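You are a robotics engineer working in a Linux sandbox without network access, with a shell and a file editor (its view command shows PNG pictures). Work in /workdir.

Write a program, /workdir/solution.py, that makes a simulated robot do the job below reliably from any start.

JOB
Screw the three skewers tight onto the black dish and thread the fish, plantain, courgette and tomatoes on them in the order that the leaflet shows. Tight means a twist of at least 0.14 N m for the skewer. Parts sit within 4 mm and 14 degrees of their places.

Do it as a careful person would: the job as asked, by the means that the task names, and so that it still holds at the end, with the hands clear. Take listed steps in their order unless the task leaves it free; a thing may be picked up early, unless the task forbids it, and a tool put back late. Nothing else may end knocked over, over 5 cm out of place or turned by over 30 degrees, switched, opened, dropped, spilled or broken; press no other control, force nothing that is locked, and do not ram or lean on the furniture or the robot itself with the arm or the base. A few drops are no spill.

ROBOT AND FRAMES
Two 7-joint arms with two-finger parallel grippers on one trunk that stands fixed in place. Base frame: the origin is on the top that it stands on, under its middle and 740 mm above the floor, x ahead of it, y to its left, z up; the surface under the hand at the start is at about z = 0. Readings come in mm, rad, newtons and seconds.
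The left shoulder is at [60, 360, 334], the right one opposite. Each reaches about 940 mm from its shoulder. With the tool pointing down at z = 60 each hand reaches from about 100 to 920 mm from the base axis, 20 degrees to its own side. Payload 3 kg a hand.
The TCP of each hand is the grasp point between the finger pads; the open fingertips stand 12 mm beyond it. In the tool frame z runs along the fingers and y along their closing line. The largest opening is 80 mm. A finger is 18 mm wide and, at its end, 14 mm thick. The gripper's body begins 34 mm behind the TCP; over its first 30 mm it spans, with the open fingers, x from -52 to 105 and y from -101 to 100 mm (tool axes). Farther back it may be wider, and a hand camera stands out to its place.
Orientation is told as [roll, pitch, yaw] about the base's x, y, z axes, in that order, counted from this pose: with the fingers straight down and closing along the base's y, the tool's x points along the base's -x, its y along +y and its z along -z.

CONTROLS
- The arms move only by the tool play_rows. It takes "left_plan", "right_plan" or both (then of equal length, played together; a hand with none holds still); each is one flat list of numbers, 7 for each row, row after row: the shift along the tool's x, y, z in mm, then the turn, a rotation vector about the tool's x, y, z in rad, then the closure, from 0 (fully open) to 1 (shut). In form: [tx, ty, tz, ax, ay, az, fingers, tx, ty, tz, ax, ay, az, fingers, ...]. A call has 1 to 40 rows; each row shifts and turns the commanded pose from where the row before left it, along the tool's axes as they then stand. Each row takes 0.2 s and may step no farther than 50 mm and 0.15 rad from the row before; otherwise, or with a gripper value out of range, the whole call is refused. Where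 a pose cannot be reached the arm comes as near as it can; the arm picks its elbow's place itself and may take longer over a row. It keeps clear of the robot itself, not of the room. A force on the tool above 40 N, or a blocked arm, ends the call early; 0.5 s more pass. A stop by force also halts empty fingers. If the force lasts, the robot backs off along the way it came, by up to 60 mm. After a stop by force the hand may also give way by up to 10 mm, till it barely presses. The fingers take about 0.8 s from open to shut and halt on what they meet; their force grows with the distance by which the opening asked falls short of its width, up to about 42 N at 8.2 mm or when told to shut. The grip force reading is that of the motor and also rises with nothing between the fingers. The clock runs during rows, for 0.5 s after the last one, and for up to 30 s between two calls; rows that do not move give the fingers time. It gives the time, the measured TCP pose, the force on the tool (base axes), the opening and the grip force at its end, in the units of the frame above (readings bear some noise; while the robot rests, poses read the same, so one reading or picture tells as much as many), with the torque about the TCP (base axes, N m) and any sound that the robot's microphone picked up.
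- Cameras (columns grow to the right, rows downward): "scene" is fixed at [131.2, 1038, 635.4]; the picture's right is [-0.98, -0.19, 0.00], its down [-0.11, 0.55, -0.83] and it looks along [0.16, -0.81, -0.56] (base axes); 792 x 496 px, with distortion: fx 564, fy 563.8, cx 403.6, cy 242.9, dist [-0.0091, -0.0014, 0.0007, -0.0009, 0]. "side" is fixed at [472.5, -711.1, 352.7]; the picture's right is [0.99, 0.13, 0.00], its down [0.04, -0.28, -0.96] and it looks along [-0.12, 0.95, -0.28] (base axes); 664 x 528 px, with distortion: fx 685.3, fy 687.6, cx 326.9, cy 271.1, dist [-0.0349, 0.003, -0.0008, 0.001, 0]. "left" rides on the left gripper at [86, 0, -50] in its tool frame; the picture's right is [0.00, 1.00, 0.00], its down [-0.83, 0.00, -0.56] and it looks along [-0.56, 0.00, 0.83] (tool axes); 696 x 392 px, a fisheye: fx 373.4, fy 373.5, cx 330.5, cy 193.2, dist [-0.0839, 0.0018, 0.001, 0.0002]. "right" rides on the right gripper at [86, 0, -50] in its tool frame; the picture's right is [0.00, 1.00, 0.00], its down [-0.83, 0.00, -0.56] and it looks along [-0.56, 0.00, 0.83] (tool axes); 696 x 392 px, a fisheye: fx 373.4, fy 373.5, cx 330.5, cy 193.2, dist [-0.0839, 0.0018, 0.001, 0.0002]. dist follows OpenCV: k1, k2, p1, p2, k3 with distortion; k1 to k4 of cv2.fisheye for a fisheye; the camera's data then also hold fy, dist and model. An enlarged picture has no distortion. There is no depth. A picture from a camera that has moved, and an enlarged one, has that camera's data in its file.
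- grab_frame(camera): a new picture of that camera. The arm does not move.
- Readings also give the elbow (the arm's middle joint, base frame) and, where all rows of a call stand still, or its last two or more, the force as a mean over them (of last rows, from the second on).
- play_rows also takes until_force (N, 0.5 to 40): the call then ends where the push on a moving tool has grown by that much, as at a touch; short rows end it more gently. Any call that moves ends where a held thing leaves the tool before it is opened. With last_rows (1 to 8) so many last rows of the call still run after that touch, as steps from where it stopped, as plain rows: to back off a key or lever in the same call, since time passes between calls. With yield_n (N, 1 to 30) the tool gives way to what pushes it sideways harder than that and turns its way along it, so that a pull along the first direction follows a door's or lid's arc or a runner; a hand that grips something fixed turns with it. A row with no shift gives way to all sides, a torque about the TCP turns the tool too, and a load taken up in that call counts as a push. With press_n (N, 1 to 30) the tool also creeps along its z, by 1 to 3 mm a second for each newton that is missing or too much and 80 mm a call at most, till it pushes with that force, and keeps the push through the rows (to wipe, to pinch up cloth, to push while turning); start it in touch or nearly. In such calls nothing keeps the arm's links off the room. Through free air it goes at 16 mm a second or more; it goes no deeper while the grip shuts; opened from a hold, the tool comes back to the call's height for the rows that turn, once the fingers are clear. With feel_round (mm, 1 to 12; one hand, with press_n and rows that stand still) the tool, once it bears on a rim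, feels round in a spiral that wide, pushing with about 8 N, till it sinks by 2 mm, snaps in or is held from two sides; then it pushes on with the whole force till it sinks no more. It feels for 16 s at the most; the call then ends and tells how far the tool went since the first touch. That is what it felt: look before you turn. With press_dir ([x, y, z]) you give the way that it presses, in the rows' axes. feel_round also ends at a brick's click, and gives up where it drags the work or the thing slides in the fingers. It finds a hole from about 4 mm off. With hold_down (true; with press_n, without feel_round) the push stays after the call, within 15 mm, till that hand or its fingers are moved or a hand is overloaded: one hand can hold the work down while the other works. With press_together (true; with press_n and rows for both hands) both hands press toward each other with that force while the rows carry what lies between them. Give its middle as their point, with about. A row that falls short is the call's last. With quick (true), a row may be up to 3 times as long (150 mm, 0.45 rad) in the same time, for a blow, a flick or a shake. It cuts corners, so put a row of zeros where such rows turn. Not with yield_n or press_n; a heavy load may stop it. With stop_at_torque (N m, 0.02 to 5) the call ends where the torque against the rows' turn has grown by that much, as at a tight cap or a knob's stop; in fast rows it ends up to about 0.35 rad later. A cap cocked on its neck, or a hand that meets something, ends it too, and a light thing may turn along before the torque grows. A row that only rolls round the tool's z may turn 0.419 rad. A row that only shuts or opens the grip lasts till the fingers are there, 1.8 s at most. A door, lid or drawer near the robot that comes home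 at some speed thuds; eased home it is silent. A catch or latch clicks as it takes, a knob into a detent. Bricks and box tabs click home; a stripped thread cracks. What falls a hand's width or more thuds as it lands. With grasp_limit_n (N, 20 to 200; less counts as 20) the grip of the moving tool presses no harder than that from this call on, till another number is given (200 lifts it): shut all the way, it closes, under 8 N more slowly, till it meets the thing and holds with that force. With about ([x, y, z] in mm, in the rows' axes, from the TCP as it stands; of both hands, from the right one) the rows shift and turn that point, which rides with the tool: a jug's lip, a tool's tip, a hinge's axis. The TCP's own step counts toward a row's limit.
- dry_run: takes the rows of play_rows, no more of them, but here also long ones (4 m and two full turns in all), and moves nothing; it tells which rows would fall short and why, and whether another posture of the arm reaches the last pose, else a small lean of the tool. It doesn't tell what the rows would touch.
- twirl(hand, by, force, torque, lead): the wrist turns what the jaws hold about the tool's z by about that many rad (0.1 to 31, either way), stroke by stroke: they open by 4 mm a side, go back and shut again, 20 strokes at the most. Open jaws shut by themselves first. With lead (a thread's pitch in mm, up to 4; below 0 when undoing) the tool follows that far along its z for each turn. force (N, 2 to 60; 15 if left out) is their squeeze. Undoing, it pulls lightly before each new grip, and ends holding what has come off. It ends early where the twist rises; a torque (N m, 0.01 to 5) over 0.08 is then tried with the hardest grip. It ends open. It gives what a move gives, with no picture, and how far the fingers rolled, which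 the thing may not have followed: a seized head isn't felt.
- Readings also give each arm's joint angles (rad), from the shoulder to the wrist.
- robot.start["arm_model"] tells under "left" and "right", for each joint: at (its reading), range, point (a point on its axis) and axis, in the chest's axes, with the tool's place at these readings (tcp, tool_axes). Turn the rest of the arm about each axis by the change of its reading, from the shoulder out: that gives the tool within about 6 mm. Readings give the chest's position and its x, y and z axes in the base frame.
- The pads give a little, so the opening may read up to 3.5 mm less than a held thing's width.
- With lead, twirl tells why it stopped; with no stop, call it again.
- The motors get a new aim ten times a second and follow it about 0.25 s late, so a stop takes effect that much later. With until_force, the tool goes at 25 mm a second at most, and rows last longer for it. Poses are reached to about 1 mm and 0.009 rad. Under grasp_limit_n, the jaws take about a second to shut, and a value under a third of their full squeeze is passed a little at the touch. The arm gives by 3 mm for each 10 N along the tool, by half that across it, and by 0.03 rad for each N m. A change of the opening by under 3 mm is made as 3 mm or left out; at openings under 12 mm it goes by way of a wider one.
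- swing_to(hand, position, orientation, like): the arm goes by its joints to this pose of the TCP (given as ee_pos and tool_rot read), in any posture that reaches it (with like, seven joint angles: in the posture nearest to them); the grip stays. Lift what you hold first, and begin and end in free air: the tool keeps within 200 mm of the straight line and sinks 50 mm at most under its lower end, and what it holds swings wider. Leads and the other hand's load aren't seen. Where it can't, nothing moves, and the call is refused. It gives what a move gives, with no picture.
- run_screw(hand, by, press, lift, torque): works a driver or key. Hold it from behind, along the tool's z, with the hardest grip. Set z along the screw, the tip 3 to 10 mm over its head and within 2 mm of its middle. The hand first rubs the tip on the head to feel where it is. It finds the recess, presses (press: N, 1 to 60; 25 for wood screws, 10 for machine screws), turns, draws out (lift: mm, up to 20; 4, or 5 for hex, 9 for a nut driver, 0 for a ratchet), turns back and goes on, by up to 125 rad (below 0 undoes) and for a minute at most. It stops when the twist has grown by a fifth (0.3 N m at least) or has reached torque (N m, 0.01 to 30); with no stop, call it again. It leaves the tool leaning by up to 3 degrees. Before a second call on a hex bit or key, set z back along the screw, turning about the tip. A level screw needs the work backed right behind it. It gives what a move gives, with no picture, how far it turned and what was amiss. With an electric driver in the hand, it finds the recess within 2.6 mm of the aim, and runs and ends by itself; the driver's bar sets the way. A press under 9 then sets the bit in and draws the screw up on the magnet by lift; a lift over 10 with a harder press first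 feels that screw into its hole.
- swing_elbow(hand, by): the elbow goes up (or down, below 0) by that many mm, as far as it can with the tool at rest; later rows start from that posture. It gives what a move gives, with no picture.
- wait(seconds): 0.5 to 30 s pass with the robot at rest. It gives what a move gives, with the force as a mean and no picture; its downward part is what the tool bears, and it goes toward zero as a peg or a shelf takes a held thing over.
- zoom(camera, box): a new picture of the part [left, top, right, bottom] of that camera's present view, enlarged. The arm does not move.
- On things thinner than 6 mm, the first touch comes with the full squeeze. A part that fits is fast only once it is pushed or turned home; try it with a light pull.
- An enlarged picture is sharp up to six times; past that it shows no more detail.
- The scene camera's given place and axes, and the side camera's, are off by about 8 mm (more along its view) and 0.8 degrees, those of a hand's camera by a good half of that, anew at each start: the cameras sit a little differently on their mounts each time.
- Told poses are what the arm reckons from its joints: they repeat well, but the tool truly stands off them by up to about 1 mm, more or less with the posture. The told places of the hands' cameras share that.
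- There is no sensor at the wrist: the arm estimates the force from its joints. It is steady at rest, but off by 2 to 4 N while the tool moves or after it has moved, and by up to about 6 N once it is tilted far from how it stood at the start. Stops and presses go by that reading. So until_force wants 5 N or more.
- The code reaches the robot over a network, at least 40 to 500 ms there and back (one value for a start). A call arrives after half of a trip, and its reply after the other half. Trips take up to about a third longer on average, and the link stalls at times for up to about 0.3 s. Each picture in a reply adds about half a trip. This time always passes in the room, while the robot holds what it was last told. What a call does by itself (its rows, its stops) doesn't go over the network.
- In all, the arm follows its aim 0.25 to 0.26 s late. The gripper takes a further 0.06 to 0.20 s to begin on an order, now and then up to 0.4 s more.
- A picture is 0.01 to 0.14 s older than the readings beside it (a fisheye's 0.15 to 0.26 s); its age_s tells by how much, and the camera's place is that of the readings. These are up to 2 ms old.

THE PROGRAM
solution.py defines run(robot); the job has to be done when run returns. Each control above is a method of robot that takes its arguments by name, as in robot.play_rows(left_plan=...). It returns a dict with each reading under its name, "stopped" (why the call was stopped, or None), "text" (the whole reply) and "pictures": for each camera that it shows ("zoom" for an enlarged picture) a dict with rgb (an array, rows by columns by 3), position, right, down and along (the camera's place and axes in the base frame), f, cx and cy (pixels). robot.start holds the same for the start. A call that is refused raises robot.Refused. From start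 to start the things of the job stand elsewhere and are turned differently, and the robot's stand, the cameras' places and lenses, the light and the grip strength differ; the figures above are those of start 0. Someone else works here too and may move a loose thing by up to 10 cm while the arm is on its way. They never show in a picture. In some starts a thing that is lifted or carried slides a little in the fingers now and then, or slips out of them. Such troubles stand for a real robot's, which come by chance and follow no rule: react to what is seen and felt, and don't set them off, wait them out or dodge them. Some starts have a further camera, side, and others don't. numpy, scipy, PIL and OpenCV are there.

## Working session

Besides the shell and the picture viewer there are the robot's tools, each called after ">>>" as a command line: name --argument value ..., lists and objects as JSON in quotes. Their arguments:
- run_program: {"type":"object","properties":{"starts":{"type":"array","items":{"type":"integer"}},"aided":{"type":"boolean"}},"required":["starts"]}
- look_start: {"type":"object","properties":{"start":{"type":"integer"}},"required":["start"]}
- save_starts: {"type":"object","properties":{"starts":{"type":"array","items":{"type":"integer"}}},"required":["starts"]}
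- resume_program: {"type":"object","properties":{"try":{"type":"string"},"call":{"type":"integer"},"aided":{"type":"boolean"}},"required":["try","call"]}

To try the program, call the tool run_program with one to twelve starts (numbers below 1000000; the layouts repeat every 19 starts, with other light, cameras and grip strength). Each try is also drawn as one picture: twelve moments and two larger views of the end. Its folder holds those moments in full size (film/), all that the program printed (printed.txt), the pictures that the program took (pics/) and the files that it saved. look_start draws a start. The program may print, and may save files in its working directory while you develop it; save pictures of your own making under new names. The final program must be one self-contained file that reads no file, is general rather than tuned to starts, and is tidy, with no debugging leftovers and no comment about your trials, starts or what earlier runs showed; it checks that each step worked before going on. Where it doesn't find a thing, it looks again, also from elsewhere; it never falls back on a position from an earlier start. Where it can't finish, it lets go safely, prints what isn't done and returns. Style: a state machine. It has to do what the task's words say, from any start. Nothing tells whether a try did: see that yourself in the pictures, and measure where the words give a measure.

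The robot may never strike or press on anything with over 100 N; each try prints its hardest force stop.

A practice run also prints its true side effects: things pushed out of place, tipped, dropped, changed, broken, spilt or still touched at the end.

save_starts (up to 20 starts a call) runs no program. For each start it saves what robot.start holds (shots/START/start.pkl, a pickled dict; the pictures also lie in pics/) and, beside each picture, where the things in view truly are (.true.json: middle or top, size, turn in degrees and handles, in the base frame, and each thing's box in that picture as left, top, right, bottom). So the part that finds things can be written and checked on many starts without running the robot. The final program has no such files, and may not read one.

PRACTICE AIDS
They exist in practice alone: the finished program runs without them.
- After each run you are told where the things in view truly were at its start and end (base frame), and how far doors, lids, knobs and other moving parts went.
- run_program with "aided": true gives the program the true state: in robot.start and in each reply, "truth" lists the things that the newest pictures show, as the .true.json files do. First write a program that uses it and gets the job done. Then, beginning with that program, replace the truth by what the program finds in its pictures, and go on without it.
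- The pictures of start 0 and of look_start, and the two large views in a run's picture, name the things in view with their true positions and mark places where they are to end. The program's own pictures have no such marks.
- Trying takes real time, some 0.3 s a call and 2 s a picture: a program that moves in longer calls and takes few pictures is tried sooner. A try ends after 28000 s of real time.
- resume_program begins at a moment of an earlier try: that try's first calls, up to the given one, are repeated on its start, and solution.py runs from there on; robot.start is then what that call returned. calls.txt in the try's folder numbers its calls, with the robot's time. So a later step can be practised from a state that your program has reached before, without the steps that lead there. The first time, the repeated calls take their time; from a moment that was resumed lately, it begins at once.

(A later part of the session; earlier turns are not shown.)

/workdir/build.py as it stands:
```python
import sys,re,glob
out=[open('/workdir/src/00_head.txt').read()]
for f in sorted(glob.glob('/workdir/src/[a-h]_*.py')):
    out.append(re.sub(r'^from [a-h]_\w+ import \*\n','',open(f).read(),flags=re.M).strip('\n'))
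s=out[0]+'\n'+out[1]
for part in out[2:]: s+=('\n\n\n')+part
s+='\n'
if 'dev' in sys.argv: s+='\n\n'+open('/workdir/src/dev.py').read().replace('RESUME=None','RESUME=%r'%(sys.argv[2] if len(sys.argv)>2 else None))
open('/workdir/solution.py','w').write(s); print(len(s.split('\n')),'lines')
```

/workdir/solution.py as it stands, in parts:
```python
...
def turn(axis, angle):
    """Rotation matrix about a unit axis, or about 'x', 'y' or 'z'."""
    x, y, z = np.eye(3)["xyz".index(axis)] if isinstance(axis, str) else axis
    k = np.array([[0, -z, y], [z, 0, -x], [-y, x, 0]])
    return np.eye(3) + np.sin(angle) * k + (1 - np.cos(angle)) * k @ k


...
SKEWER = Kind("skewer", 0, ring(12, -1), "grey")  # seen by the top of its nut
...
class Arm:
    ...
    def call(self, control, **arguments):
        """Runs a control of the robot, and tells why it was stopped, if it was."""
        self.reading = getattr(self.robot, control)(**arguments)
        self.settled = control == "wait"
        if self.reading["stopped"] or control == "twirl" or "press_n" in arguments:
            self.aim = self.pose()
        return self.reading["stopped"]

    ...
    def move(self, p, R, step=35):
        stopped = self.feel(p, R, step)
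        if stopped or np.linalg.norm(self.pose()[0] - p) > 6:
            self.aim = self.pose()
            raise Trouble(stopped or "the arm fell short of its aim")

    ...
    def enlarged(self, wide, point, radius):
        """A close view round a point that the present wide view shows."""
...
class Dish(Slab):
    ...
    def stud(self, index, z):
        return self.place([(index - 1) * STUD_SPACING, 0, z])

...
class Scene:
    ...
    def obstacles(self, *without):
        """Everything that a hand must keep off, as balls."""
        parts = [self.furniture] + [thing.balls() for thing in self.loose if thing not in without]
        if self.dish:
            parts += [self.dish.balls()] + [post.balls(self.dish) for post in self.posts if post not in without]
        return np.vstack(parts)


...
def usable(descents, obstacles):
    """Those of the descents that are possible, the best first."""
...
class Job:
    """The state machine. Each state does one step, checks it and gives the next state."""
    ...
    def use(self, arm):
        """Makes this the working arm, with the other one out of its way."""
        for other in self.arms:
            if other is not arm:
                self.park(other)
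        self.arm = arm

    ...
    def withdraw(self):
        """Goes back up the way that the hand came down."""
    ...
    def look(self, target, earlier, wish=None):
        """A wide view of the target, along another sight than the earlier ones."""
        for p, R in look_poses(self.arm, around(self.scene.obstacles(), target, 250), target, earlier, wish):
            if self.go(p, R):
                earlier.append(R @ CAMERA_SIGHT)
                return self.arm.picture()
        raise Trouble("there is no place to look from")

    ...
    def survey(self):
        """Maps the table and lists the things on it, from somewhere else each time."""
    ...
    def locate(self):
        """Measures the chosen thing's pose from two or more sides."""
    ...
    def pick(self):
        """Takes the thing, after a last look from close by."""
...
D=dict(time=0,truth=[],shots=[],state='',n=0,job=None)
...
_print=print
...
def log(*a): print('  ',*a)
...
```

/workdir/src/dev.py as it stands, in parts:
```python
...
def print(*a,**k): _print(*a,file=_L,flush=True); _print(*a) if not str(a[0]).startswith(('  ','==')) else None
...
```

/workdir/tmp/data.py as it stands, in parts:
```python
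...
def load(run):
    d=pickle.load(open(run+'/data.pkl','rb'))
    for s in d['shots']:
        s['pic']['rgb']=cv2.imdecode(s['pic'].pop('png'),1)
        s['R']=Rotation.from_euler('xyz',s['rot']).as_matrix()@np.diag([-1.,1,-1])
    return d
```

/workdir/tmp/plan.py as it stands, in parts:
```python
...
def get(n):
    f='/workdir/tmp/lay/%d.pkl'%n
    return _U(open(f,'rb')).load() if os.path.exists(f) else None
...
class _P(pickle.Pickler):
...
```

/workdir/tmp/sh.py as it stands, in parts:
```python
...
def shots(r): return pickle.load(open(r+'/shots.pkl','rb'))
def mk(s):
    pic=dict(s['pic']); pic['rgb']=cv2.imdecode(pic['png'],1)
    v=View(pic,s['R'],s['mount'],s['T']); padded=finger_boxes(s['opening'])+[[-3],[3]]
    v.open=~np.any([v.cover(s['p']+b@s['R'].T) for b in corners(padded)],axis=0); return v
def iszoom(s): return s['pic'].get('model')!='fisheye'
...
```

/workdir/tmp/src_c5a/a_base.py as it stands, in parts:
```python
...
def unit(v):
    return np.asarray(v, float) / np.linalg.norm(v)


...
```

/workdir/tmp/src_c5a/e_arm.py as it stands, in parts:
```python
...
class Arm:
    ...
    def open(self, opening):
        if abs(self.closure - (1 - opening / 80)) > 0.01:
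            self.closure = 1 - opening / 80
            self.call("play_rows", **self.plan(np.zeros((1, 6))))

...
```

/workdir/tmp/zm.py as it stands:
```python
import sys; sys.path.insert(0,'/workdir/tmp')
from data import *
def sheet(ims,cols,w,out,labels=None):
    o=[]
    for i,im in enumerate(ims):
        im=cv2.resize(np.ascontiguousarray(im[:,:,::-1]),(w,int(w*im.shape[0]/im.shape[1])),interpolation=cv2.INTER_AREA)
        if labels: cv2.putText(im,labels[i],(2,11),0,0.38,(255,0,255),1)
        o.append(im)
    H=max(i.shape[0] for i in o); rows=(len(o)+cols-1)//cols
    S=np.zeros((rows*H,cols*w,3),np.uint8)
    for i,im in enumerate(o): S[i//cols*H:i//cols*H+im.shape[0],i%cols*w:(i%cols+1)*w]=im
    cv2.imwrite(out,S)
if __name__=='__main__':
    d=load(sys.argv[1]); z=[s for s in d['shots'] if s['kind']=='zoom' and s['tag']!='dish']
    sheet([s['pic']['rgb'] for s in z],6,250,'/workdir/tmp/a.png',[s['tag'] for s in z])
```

View /workdir/tmp/a.png

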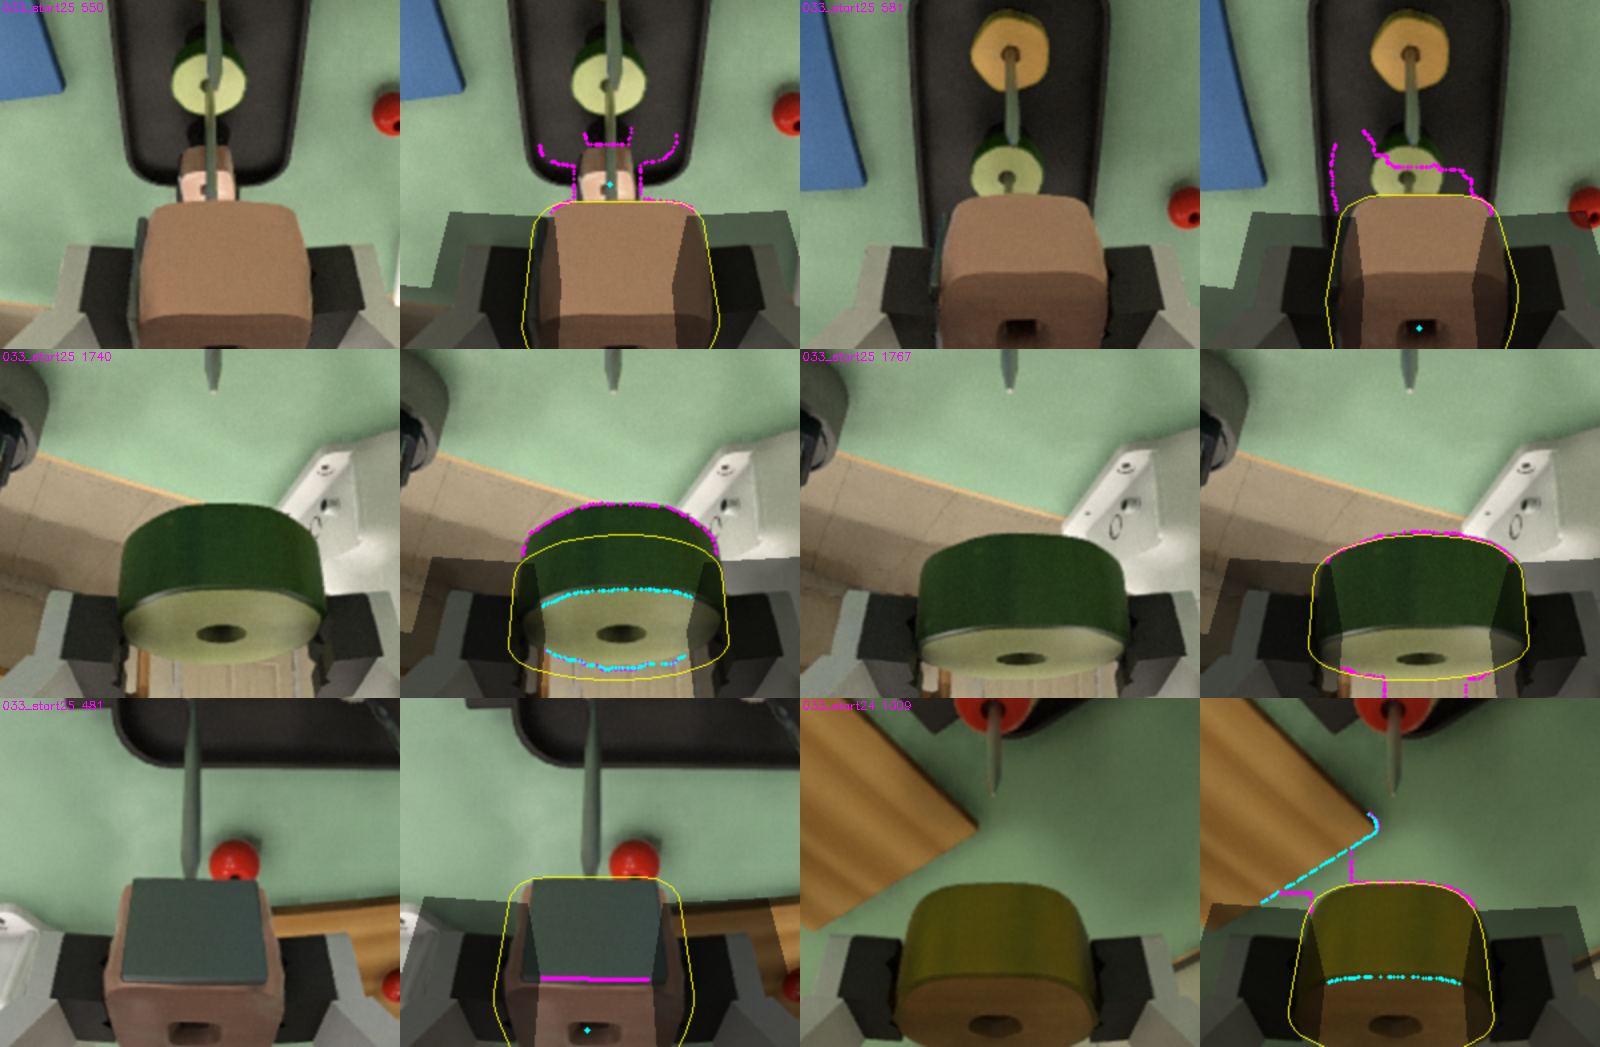

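```bash
cd /workdir/tmp; cat > t19.py <<'EOF'
from sh import *
import os
for r in sorted(glob.glob('/workdir/runs/0[123]*')):
    if not os.path.exists(r+'/shots.pkl') or r[-11:]<'016': continue
    try: S=shots(r)
    except Exception: continue
    n=0;o=[]
    for s in S:
        if s.get('held') and not iszoom(s) and s['truth'] and s['state'] in('align',):
            c=s['p']+s['R']@s['held'][0]; T=[t for t in s['truth'] if s['kind'] in t['name'] and t['size'][0]<60]
            if not T: continue
            cen=lambda t:np.array(t['centre'],float)-([0,0,54] if s['kind']=='skewer' else 0)
            t=min(T,key=lambda t:np.linalg.norm(cen(t)-c)); e=cen(t)-c; n+=1
            if np.linalg.norm(e)>2.6 or 2<t['tilt']<178:
                x=unit(s['R'][:,0]*[1,1,0]); o.append('#%d %s x%.1f y%.1f z%.1f t%d|'%(s['n'],s['kind'][:4],e@x,e@s['R'][:,1],e[2],t['tilt']))
    if n: print(r[14:],n,*o)
EOF
python t19.py; cd ..; tmp/f 033_start25 786 806; tmp/f 033_start25 1430 1445;  tmp/f 033_start25 1497 1518; tmp/f 033_start25 1698 1715
```

```text
016_start21 2
017_start21 44
029_start21 23 #91 skew x-2.2 y-1.9 z-2.5 t0| #253 skew x-1.7 y-1.1 z-3.3 t0| #318 skew x-1.8 y-1.0 z-2.7 t0|
031_start21 12
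033_start23 4
033_start24 44
033_start25 46 #798 fish x0.0 y0.0 z-2.9 t0| #1740 cour x-0.2 y-0.2 z-5.1 t4|
033_start28 4
== #786 t=1338 pick right 'fish', [464, -28, 13], 0
 descent right [464 -28 19] yaw 60 lean 15 roll 0 [-1.6, -0 , 5.8], [0.26, 0 , -0.97]
 pick fish [463.7 -28.5 12.5] d [0.2 -0.3 0 ] tilt 0 yaw 60 q 0.86 || err [-0.3 -0.5 -0.5] tilt 0 yaw 59.0
 #793 {'lim': 20} [463.4, -28.3, 18.6] op 30.9 16.4 
== #795 t=1356 carry right 'fish', [464, -28, 13], 0
 descent right [365 -89 134] yaw 177 lean 15 roll 0 [-1.6, -0 , 5.9], [0.26, 0 , -0.97]
== #796 t=1359 align right 'fish', [464, -28, 13], 0
 slide -6.9 grip 30.6 16.0 err [-0 0 2.9] tilt 0 yaw 168.0
== #798 t=1360 set_down right 'fish', [464, -28, 13], 0
 descent right [464 -28 19] yaw 60 lean 15 roll 0 [-1.6, -0 , 5.9], [0.26, 0 , -0.97]
 #801 {'uf': 6} [463.5, -28.6, 50.8] op 19.0 0.1 stopped in row 4 right hand: the held thing left the tool; the commanded pose is now the me
== #804 t=1371 locate right 'fish', [464, -29, 45], 0
 fit 2 [462.7 -28 13.4] tilt 4 yaw 142 q 0.87 || err [-1.3 -0 0.4] tilt 0 yaw 52.0
 fit 3 [463.5 -28.3 13.8] tilt 1 yaw 143 q 0.79 || err [-0.5 -0.3 0.8] tilt 0 yaw 52.0
 fit 4 [463.5 -28.5 13.8] tilt 1 yaw 53 q 0.72 || err [-0.5 -0.5 0.8] tilt 0 yaw 52.0
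== #1430 t=2356 pick right 'fish', [464, -27, 13], 0
 descent right [464 -27 19] yaw 59 lean 15 roll 0 [-1.6, 0 , 5.8], [0.26, 0 , -0.97]
 pick fish [464.4 -27.3 12.5] d [0.1 -0.5 0 ] tilt 0 yaw 59 q 0.85 || err [-0.6 -0.3 -0.5] tilt 0 yaw 59.0
 #1437 {'lim': 20} [464.8, -26.6, 18.8] op 30.9 16.3 
== #1439 t=2374 carry right 'fish', [464, -27, 13], 0
 descent right [365 -89 134] yaw 177 lean 15 roll 0 [-1.1, 0 , 6.2], [0.26, 0 , -0.97]
== #1440 t=2377 align right 'fish', [464, -27, 13], 0
 slide -6.2 grip 30.9 16.7 err [0.5 -0 0.4] tilt 0 yaw 176.0
== #1442 t=2378 set_down right 'fish', [464, -27, 13], 0
 descent right [464 -28 19] yaw 60 lean 15 roll 0 [-1.1, 0 , 6.2], [0.26, 0 , -0.97]
 #1444 {} [464.2, -27.3, 213.1] op 7.1 0.1 stopped in row 1 right hand: the held thing left the tool; the commanded pose is now the measured 
set_down: stopped in row 1 right hand: the held thing left the tool; the commanded pose is now the measured one
== #1444 t=2383 recover right 'fish', [464, -27, 13], 0
== #1497 t=2457 locate left 'fish', [468, -152, 17], 0
 fit 2 [455.7 -154 15.5] tilt 89 yaw 7 q 0.94 || err [-0.3 -2 -1.5] tilt 90 yaw -1.0
== #1506 t=2467 pick left 'fish', [456, -154, 17], 0
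 descent left [459 -154 26] yaw -91 lean -0 roll -15 [0, 0, 9], [1, 0, -0]
 pick fish [455.5 -152.5 16.8] d [-0.8 1.1 0 ] tilt 90 yaw 179 q 0.69 || err [-0.5 -0.5 -0.2] tilt 90 yaw -1.0
 #1513 {'lim': 20} [458.8, -153.0, 25.6] op 30.6 15.9 
== #1515 t=2488 carry left 'fish', [456, -153, 17], 0
 no descent
== #1515 t=2488 set_down left 'fish', [456, -153, 17], 0
 #1517 swing_to {} [347.2, 282.5, 398.7] op 14.3 0.0 stopped left hand: the held thing left the tool; the commanded pose is now the measured
set_down: stopped left hand: the held thing left the tool; the commanded pose is now the measured one
== #1517 t=2492 recover left 'fish', [456, -153, 17], 0
== #1698 t=2707 align left 'tomato', [233, -216, 14], 1
 slide -0.0 grip 32.3 1.6 err [0.1 -0.2 -0.2] tilt 0 yaw 56.0
 slide -0.2 grip 32.3 1.7 err [-0 0 0.6] tilt 0 yaw 57.0
== #1704 t=2711 thread left 'tomato', [233, -216, 14], 1
 slide -0.2 grip 32.3 2.1 err [-0 0 0.5] tilt 0 yaw 57.0
 #1709 {'uf': 6} [290.7, -84.5, 168.2] op 32.3 1.9 
 depth 10.4 off [-0.1 -0 ] 
 slide -0.3 grip 32.3 1.6 err [0.1 -0.9 0.4] tilt 0 yaw 57.0
 #1712 {'uf': 6} [291.1, -84.8, 134.0] op 32.3 1.7 
 depth 44.6 off [0.3 -0.3] 
== #1715 t=2726 inspect left 'tomato', [233, -216, 14], 1
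 inspect tomato [290.9 -84.3 70.5] d [-0.1 0.7 3 ] tilt 0 yaw -180 q 0.87 || err [-0.1 0.7 3.5] tilt 0 yaw 57.0
 TRUTH inspect [[279.0, -83.0, 15.0], 177.0, 0, [291.0, -85.0, 67.0], 57.0, 0, [292.0, -83.0, 45.0], 54.0, 0, [291.0, -84.0, 91.0], -2.0, 0]
```

```bash
cd /workdir; tmp/f 033_start25 1545 1606 | cut -c1-120; python tmp/sh.py 5 320 033_start25:1546-1562:zoom 033_start25:1592-1604:zoom 033_start28:302-312 033_start28:285-300:frame; grep -h "skewer" runs/033_start28/printed.txt | head -1; python - <<'EOF'
import pickle
S=pickle.load(open('/workdir/runs/033_start28/shots.pkl','rb'))
print([t for t in S[-1]['truth'] if t['name']=='skewer'])
EOF
```

```text
== #1545 t=2526 locate right 'fish', [217, 222, 20], 0
 fit 2 [220.3 221.7 25.1] tilt 9 yaw 8 q 0.46 || err [-6.7 -1.3 7.1] tilt 26 yaw 100.0
 fit 2 [222.3 222.7 22.3] tilt 88 yaw -65 q 0.35 || err [-4.7 -0.3 4.3] tilt 26 yaw 100.0
 fit 2 [223.7 216.9 27 ] tilt 74 yaw -88 q 0.33 || err [-3.3 -6.1 9 ] tilt 26 yaw 100.0
locate: the fish is not where it was
== #1565 t=2547 recover right 'fish', [217, 222, 20], 0
== #1566 t=2549 survey right 'fish', [217, 222, 20], 0
 ['fish', 230, -221, 'fish', 574, -739, 'plan', 527, -84, 'plan', 203, 156, 'cour', 517, -299, 'cour', 214, -488, 'toma'
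== #1591 t=2580 locate left 'fish', [230, -221, 20], 0
locate: the fish is not where it was
== #1603 t=2592 recover left 'fish', [230, -221, 20], 0
== #1604 t=2594 survey left 'fish', [230, -221, 20], 0
 ['fish', 210, 222, 'fish', 720, -392, 'plan', 527, -84, 'plan', 204, 156, 'cour', 517, -303, 'cour', 214, -489, 'toma',
locate: the skewer is not where it was
[{'name': 'skewer', 'centre': [296.0, 89.0, 91.0], 'size': [25.0, 25.0, 145.0], 'yaw': 82.0, 'tilt': 0, 'foot_top_z': [18.0, 163.0]}, {'name': 'skewer', 'centre': [439.0, -261.0, 20.0], 'size': [25.0, 25.0, 145.0], 'yaw': -42.0, 'tilt': 95, 'foot_top_z': [-4.0, 44.0]}, {'name': 'skewer', 'centre': [304.0, 14.0, 91.0], 'size': [25.0, 25.0, 145.0], 'yaw': -72.0, 'tilt': 0, 'foot_top_z': [18.0, 163.0]}]
```

View /workdir/tmp/a.png

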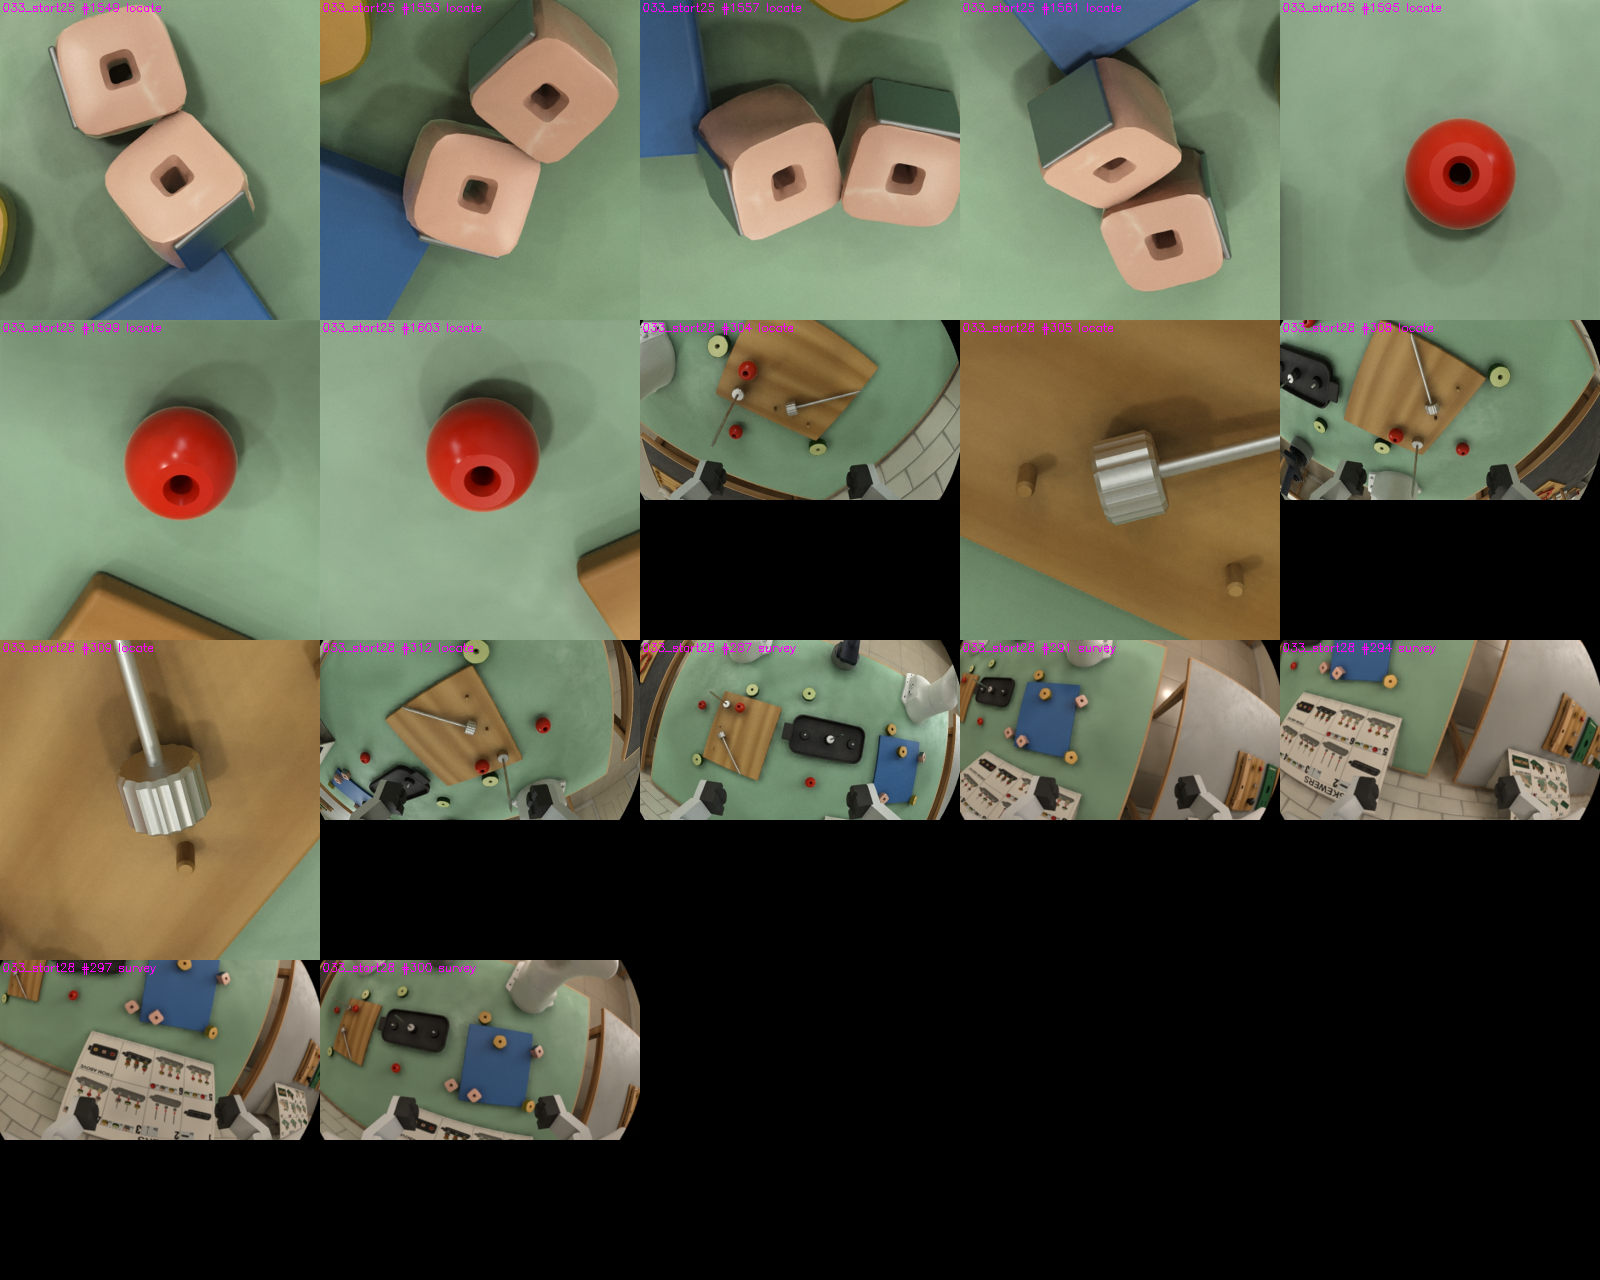

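```bash
cd /workdir
cat > tmp/e6.py <<'EOF'
def choose(s):
    s.post=s.scene.posts[1]; D['state']='locate'
    for t in sorted(s.scene.loose,key=lambda t:-t.centre[1]):
        s.thing=t; s.use(s.arms[int(t.centre[1]<0)]); log('LOCATE',t.kind.name,t.centre.round())
        try: s.locate()
        except Trouble as e: print('locate',e)
    s.thing=None
    with open('all.pkl','wb') as o: _P(o).dump(s)
    rng=np.random.default_rng(int(s.scene.dish.numbers[0]))
    for k,t in enumerate([t for t in s.scene.loose if t.kind is SKEWER]):
        s.thing=t
        try:
            s.locate(); s.pick(); f=(0.45,0.7,1.0)[k]
            goal=t.centre*(1-f)+f*s.scene.dish.stud(1,0)+rng.normal(0,25,3); p,R=s.arm.aim
            goal[2]=p[2]; s.arm.move(goal,turn('z',0)@R@turn('y',0.06)); s.arm.open(40); s.held=None; s.scene.loose.remove(t)
        except Trouble as e: print('drop',e); s.held=None; s.arm.open(40); s.withdraw()
    s.thing=None; s.arm.call('wait',seconds=3); s.surveys=0
    Job.survey(s); D['state']='lying'; s.use(s.arms[1]); s.arm.open(80); D['robot'].grab_frame(camera='scene')
    T=[t for t in D['truth'] if t['name']=='skewer']; _print([(t['centre'],t['tilt'],t['yaw']) for t in T])
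    for t in T:
        c=np.array(t['centre'],float); sights=[]
        try:
            for _ in range(3):
                w=s.look(c,sights); s.arm.enlarged(w,c,110)
        except Trouble as e: print('look',e)
    return s.finish
Job.choose=choose; Job.report=lambda s:None
EOF
python build.py dev; cat tmp/e6.py >> solution.py; cd tmp; export OMP_NUM_THREADS=1; cat > t20.py <<'EOF'
from plan import *
from collections import Counter
j=get(int(sys.argv[1])); sc=j.scene; sc.loose=[t for t in sc.loose if t.kind is not SKEWER]
for have in ([],[1],[0,2],[0,1,2]):
    for p in sc.posts: p.has_skewer=p.screwed=p.index in have
    print(have,[[len(list(usable(w(a,sc.dish,p),sc.obstacles(p)))) for w in (rod_grasps,nut_grasps) for a in j.arms] for p in sc.posts])
EOF
python t20.py 4; python plan.py 4 5 6 9
```

```text
1788 lines
[] [[0, 13, 1, 8], [0, 21, 10, 21], [21, 21, 22, 31]]
[1] [[0, 13, 0, 0], [0, 21, 10, 21], [21, 21, 12, 14]]
[0, 2] [[0, 13, 0, 3], [0, 21, 0, 0], [21, 21, 17, 21]]
[0, 1, 2] [[0, 13, 0, 0], [0, 21, 0, 0], [21, 21, 12, 14]]
4 sR69 sR6NONE sR99 cR pR fL cL tL fR tR pR cR tR pL fR 21s
5 sR99 sR99 sR99 pR cR fL fL tL cR tR cR pL pL fR tR 15s
6 sR99 sR99 sR66 pR cR fR fR tR cR pR tR cR fR tL pL 9s
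9 sR99 sR99 sR99 pR cR fL fL tL cL pL cL tL pL fL tR 9s
```

>>> run_program --starts '[29,31,33,34,35]' --aided true

```text
start 29: the program ran to its end; ended at 428 s after 316 calls; force stops 0; side effects: grill skewer2 was dropped, not set down; grill skewer0 was dropped, not set down; grill skewer1 was dropped, not set down; picture: runs/034_start29/film.png
truly, at the start (base frame, mm): skewer dish middle [395.0, -107.0, 15.0], turned -5.0 degrees; plantain slice middle [433.0, 270.0, 11.0], turned -128.0 degrees; fish chunk middle [267.0, 65.0, 25.0], turned 20.0 degrees; courgette slice middle [384.0, -233.0, 9.0], turned -13.0 degrees; cherry tomato middle [180.0, -404.0, 14.0], turned -114.0 degrees; courgette slice middle [469.0, -494.0, 9.0], turned 125.0 degrees; cherry tomato middle [503.0, -328.0, 14.0], turned 168.0 degrees; plantain slice middle [254.0, 312.0, 11.0], turned -109.0 degrees; fish chunk middle [433.0, 179.0, 25.0], turned -146.0 degrees; fish chunk middle [343.0, 120.0, 25.0], turned 11.0 degrees; courgette slice middle [525.0, -266.0, 9.0], turned -112.0 degrees; cherry tomato middle [367.0, -535.0, 14.0], turned -133.0 degrees; plantain slice middle [193.0, 238.0, 11.0], turned -166.0 degrees; skewer middle [241.0, -455.0, 85.0], turned -90.0 degrees; skewer middle [316.0, -456.0, 85.0], turned -90.0 degrees; skewer middle [391.0, -456.0, 85.0], turned -90.0 degrees
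truly, at the end (base frame, mm): skewer dish middle [395.0, -107.0, 15.0], turned -5.0 degrees; plantain slice middle [433.0, 270.0, 11.0], turned -128.0 degrees; fish chunk middle [267.0, 65.0, 25.0], turned 20.0 degrees; courgette slice middle [384.0, -233.0, 9.0], turned -13.0 degrees; cherry tomato middle [180.0, -404.0, 14.0], turned -114.0 degrees; courgette slice middle [469.0, -494.0, 9.0], turned 125.0 degrees; cherry tomato middle [503.0, -328.0, 14.0], turned 168.0 degrees; plantain slice middle [254.0, 312.0, 11.0], turned -109.0 degrees; fish chunk middle [433.0, 179.0, 25.0], turned -146.0 degrees; fish chunk middle [343.0, 120.0, 25.0], turned 11.0 degrees; courgette slice middle [525.0, -266.0, 9.0], turned -112.0 degrees; cherry tomato middle [367.0, -535.0, 14.0], turned -133.0 degrees; plantain slice middle [193.0, 238.0, 11.0], turned -166.0 degrees; skewer middle [280.0, 24.0, 8.0], turned -119.0 degrees; skewer middle [227.0, -185.0, 8.0], turned -116.0 degrees; skewer middle [290.0, -264.0, 14.0], turned -128.0 degrees
[([280.0, 24.0, 8.0], 95, -119.0), ([227.0, -185.0, 8.0], 95, -116.0), ([290.0, -264.0, 14.0], 101, -128.0)]

start 31: the program ran to its end; ended at 421 s after 323 calls; force stops 0; side effects: grill skewer1 was dropped, not set down; grill skewer2 was dropped, not set down; grill skewer0 was dropped, not set down; picture: runs/034_start31/film.png
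truly, at the start (base frame, mm): skewer dish middle [287.0, -2.0, 15.0], turned -77.0 degrees; plantain slice middle [470.0, 111.0, 11.0], turned -82.0 degrees; fish chunk middle [328.0, 293.0, 25.0], turned -65.0 degrees; courgette slice middle [345.0, -426.0, 9.0], turned 96.0 degrees; cherry tomato middle [507.0, -357.0, 14.0], turned 25.0 degrees; courgette slice middle [189.0, -308.0, 9.0], turned 97.0 degrees; cherry tomato middle [337.0, -252.0, 26.0], turned -37.0 degrees; plantain slice middle [416.0, 415.0, 18.0], turned 122.0 degrees; fish chunk middle [270.0, 436.0, 13.0], turned 173.0 degrees; fish chunk middle [336.0, 390.0, 25.0], turned 1.0 degrees; courgette slice middle [489.0, -281.0, 21.0], turned -142.0 degrees; cherry tomato middle [485.0, 13.0, 14.0], turned -54.0 degrees; plantain slice middle [498.0, -68.0, 11.0], turned -45.0 degrees; skewer middle [295.0, -342.0, 85.0], turned -91.0 degrees; skewer middle [370.0, -343.0, 85.0], turned -91.0 degrees; skewer middle [445.0, -343.0, 85.0], turned -91.0 degrees
truly, at the end (base frame, mm): skewer dish middle [287.0, -2.0, 15.0], turned -77.0 degrees; plantain slice middle [470.0, 111.0, 11.0], turned -82.0 degrees; fish chunk middle [328.0, 293.0, 25.0], turned -65.0 degrees; courgette slice middle [345.0, -426.0, 9.0], turned 96.0 degrees; cherry tomato middle [507.0, -357.0, 14.0], turned 25.0 degrees; courgette slice middle [189.0, -308.0, 9.0], turned 97.0 degrees; cherry tomato middle [337.0, -252.0, 26.0], turned -37.0 degrees; plantain slice middle [416.0, 415.0, 18.0], turned 122.0 degrees; fish chunk middle [270.0, 436.0, 13.0], turned 173.0 degrees; fish chunk middle [336.0, 390.0, 25.0], turned 1.0 degrees; courgette slice middle [489.0, -281.0, 21.0], turned -142.0 degrees; cherry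 tomato middle [485.0, 13.0, 14.0], turned -54.0 degrees; plantain slice middle [498.0, -68.0, 11.0], turned -45.0 degrees; skewer middle [208.0, -48.0, 26.0], turned -101.0 degrees; skewer middle [237.0, -196.0, 14.0], turned -85.0 degrees; skewer middle [238.0, 100.0, 22.0], turned -144.0 degrees
[([208.0, -48.0, 26.0], 84, -101.0), ([237.0, -196.0, 14.0], 101, -85.0), ([238.0, 100.0, 22.0], 87, -144.0)]

start 33: the program ran to its end; ended at 415 s after 327 calls; force stops 0; side effects: grill skewer1 was dropped, not set down; grill skewer0 was dropped, not set down; grill skewer2 was dropped, not set down; picture: runs/034_start33/film.png
truly, at the start (base frame, mm): skewer dish middle [308.0, -52.0, 15.0], turned -73.0 degrees; plantain slice middle [189.0, 312.0, 11.0], turned 77.0 degrees; fish chunk middle [405.0, 272.0, 25.0], turned 7.0 degrees; courgette slice middle [191.0, -244.0, 9.0], turned 18.0 degrees; cherry tomato middle [353.0, -474.0, 14.0], turned 33.0 degrees; courgette slice middle [192.0, -427.0, 9.0], turned -162.0 degrees; cherry tomato middle [442.0, -6.0, 14.0], turned -52.0 degrees; plantain slice middle [496.0, 224.0, 16.0], turned -91.0 degrees; fish chunk middle [185.0, 137.0, 13.0], turned 109.0 degrees; fish chunk middle [328.0, 358.0, 13.0], turned -37.0 degrees; courgette slice middle [526.0, -19.0, 9.0], turned 120.0 degrees; cherry tomato middle [511.0, -343.0, 14.0], turned 69.0 degrees; plantain slice middle [338.0, 189.0, 23.0], turned 134.0 degrees; skewer middle [280.0, -395.0, 85.0], turned -90.0 degrees; skewer middle [355.0, -395.0, 85.0], turned -90.0 degrees; skewer middle [430.0, -395.0, 85.0], turned -90.0 degrees
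truly, at the end (base frame, mm): skewer dish middle [308.0, -52.0, 15.0], turned -73.0 degrees; plantain slice middle [189.0, 312.0, 11.0], turned 77.0 degrees; fish chunk middle [405.0, 272.0, 25.0], turned 7.0 degrees; courgette slice middle [191.0, -244.0, 9.0], turned 18.0 degrees; cherry tomato middle [353.0, -474.0, 14.0], turned 33.0 degrees; courgette slice middle [192.0, -427.0, 9.0], turned -162.0 degrees; cherry tomato middle [442.0, -6.0, 14.0], turned -52.0 degrees; plantain slice middle [496.0, 224.0, 16.0], turned -91.0 degrees; fish chunk middle [185.0, 137.0, 13.0], turned 109.0 degrees; fish chunk middle [328.0, 358.0, 13.0], turned -37.0 degrees; courgette slice middle [526.0, -19.0, 9.0], turned 120.0 degrees; cherry tomato middle [511.0, -343.0, 14.0], turned 69.0 degrees; plantain slice middle [338.0, 189.0, 23.0], turned 134.0 degrees; skewer middle [384.0, -72.0, 21.0], turned -114.0 degrees; skewer middle [202.0, -273.0, 14.0], turned -70.0 degrees; skewer middle [285.0, -227.0, 38.0], turned -41.0 degrees
[([384.0, -72.0, 21.0], 97, -114.0), ([202.0, -273.0, 14.0], 100, -70.0), ([285.0, -227.0, 38.0], 84, -41.0)]

start 34: the program ran to its end; ended at 436 s after 317 calls; force stops 0; side effects: grill skewer0 was dropped, not set down; grill skewer1 was dropped, not set down; grill skewer2 was dropped, not set down; picture: runs/034_start34/film.png
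truly, at the start (base frame, mm): skewer dish middle [335.0, 88.0, 15.0], turned -90.0 degrees; plantain slice middle [202.0, 454.0, 11.0], turned -113.0 degrees; fish chunk middle [493.0, 295.0, 18.0], turned -176.0 degrees; courgette slice middle [441.0, 162.0, 9.0], turned -155.0 degrees; cherry tomato middle [472.0, 35.0, 14.0], turned -145.0 degrees; courgette slice middle [307.0, -146.0, 21.0], turned 166.0 degrees; cherry tomato middle [206.0, 35.0, 14.0], turned -80.0 degrees; plantain slice middle [212.0, 157.0, 11.0], turned -127.0 degrees; fish chunk middle [236.0, 348.0, 25.0], turned 33.0 degrees; fish chunk middle [313.0, 331.0, 25.0], turned -26.0 degrees; courgette slice middle [178.0, -232.0, 9.0], turned -117.0 degrees; cherry tomato middle [194.0, -35.0, 14.0], turned 32.0 degrees; plantain slice middle [318.0, 394.0, 23.0], turned 177.0 degrees; skewer middle [305.0, -262.0, 85.0], turned -101.0 degrees; skewer middle [378.0, -277.0, 85.0], turned -101.0 degrees; skewer middle [452.0, -292.0, 85.0], turned -101.0 degrees
truly, at the end (base frame, mm): skewer dish middle [335.0, 88.0, 15.0], turned -90.0 degrees; plantain slice middle [202.0, 454.0, 11.0], turned -113.0 degrees; fish chunk middle [493.0, 295.0, 18.0], turned -176.0 degrees; courgette slice middle [441.0, 162.0, 9.0], turned -155.0 degrees; cherry tomato middle [472.0, 35.0, 14.0], turned -145.0 degrees; courgette slice middle [302.0, -147.0, 21.0], turned 172.0 degrees; cherry tomato middle [206.0, 35.0, 14.0], turned -80.0 degrees; plantain slice middle [212.0, 157.0, 11.0], turned -127.0 degrees; fish chunk middle [236.0, 348.0, 25.0], turned 33.0 degrees; fish chunk middle [313.0, 331.0, 25.0], turned -26.0 degrees; courgette slice middle [178.0, -232.0, 9.0], turned -117.0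 degrees; cherry tomato middle [194.0, -35.0, 14.0], turned 32.0 degrees; plantain slice middle [318.0, 394.0, 23.0], turned 177.0 degrees; skewer middle [224.0, -51.0, 8.0], turned -76.0 degrees; skewer middle [259.0, -79.0, 8.0], turned -68.0 degrees; skewer middle [264.0, 172.0, 24.0], turned -132.0 degrees
[([224.0, -51.0, 8.0], 95, -76.0), ([259.0, -79.0, 8.0], 95, -68.0), ([264.0, 172.0, 24.0], 85, -132.0)]

start 35: the program ran to its end; ended at 552 s after 324 calls; force stops 0; side effects: grill skewer1 was dropped, not set down; grill skewer2 was dropped, not set down; grill skewer0 was dropped, not set down; picture: runs/034_start35/film.png
truly, at the start (base frame, mm): skewer dish middle [377.0, 2.0, 15.0], turned -88.0 degrees; plantain slice middle [329.0, 234.0, 23.0], turned 174.0 degrees; fish chunk middle [481.0, 71.0, 13.0], turned 176.0 degrees; courgette slice middle [516.0, -331.0, 9.0], turned 167.0 degrees; cherry tomato middle [207.0, -205.0, 14.0], turned 111.0 degrees; courgette slice middle [463.0, -433.0, 9.0], turned -108.0 degrees; cherry tomato middle [500.0, -184.0, 14.0], turned -174.0 degrees; plantain slice middle [181.0, 88.0, 11.0], turned -6.0 degrees; fish chunk middle [223.0, 169.0, 25.0], turned 141.0 degrees; fish chunk middle [451.0, 186.0, 13.0], turned -119.0 degrees; courgette slice middle [443.0, -174.0, 21.0], turned -5.0 degrees; cherry tomato middle [352.0, -200.0, 26.0], turned 17.0 degrees; plantain slice middle [439.0, 252.0, 18.0], turned 62.0 degrees; skewer middle [280.0, -345.0, 85.0], turned -90.0 degrees; skewer middle [355.0, -345.0, 85.0], turned -90.0 degrees; skewer middle [430.0, -345.0, 85.0], turned -90.0 degrees
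truly, at the end (base frame, mm): skewer dish middle [377.0, 2.0, 15.0], turned -88.0 degrees; plantain slice middle [329.0, 234.0, 23.0], turned 174.0 degrees; fish chunk middle [481.0, 71.0, 13.0], turned 176.0 degrees; courgette slice middle [516.0, -331.0, 9.0], turned 167.0 degrees; cherry tomato middle [205.0, -206.0, 14.0], turned 118.0 degrees; courgette slice middle [463.0, -433.0, 9.0], turned -108.0 degrees; cherry tomato middle [500.0, -184.0, 14.0], turned -174.0 degrees; plantain slice middle [181.0, 88.0, 11.0], turned -6.0 degrees; fish chunk middle [223.0, 169.0, 25.0], turned 141.0 degrees; fish chunk middle [451.0, 186.0, 13.0], turned -119.0 degrees; courgette slice middle [443.0, -174.0, 21.0], turned -5.0 degrees; cherry tomato middle [176.0, -143.0, 15.0], turned 108.0 degrees; plantain slice middle [439.0, 252.0, 18.0], turned 62.0 degrees; skewer middle [279.0, -14.0, 29.0], turned -88.0 degrees; skewer middle [379.0, -205.0, 85.0], turned -90.0 degrees; skewer middle [368.0, -191.0, 22.0], turned -16.0 degrees
[([279.0, -14.0, 29.0], 81, -88.0), ([379.0, -205.0, 85.0], 0, -90.0), ([368.0, -191.0, 22.0], 97, -16.0)]
```

```bash
cd /workdir; for r in 29 31 33 34 35; do cp runs/034_start$r/all.pkl tmp/lay/$((r%19)).pkl; done; grep -h "^locate\|^drop\|^look" runs/034_*/log.txt; cd tmp; export OMP_NUM_THREADS=1; (python plan.py 10 12 14 15 16 > o1.txt &) ; cat > t21.py <<'EOF'
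from sh import *
ims=[];lab=[]
for r in sorted(glob.glob('/workdir/runs/034_*')):
    Z=[s for s in shots(r) if s['state']=='lying' and iszoom(s)]
    for s in Z[::3]: ims.append(mk(s).rgb); lab.append('%s %d'%(r[-2:],s['n']))
sheet(ims,5,340,'/workdir/tmp/a.png',lab)
EOF
python t21.py; sleep 75; cat o1.txt
```

```text
10 sR99 sR99 sR99 pR cR fR fR tR cR tR cR pL fL pL tRX[ 181. -404.] tRX[ 181. -404.] STUCK 12s
12 sR99 sR98 sR99 pR cR fL tL fL cR tR pR cL pL fL tR 8s
14 sR99 sR99 sR99 pR cR fR tR fL cL pL tR cR tR fL pR 8sTraceback (most recent call last):
  File "/workdir/tmp/plan.py", line 70, in <module>
    if j: check(n,j)
          ~~~~~^^^^^
  File "/workdir/tmp/plan.py", line 41, in check
    g=first(j.good_grasps())
  File "/workdir/tmp/plan.py", line 34, in first
    def first(g): return next(iter(g),None)
                         ~~~~^^^^^^^^^^^^^^
  File "/workdir/src/h_job.py", line 294, in good_grasps
    for grasp in usable(grasps(arm, self.thing), obstacles):
                 ~~~~~~^^^^^^^^^^^^^^^^^^^^^^^^^^^^^^^^^^^^
  File "/workdir/src/g_plan.py", line 87, in usable
    descents = list(descents)
  File "/workdir/src/g_plan.py", line 150, in grasps
    for axes, (hand, awkward) in itertools.product((thing.axes, thing.axes @ turn("y", np.pi)), hands):
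                                                                ~~~~~~~~~~~^~~~~~~~~~~~~~~~~~
ValueError: matmul: Input operand 0 does not have enough dimensions (has 0, gufunc core with signature (n?,k),(k,m?)->(n?,m?) requires 1)
```

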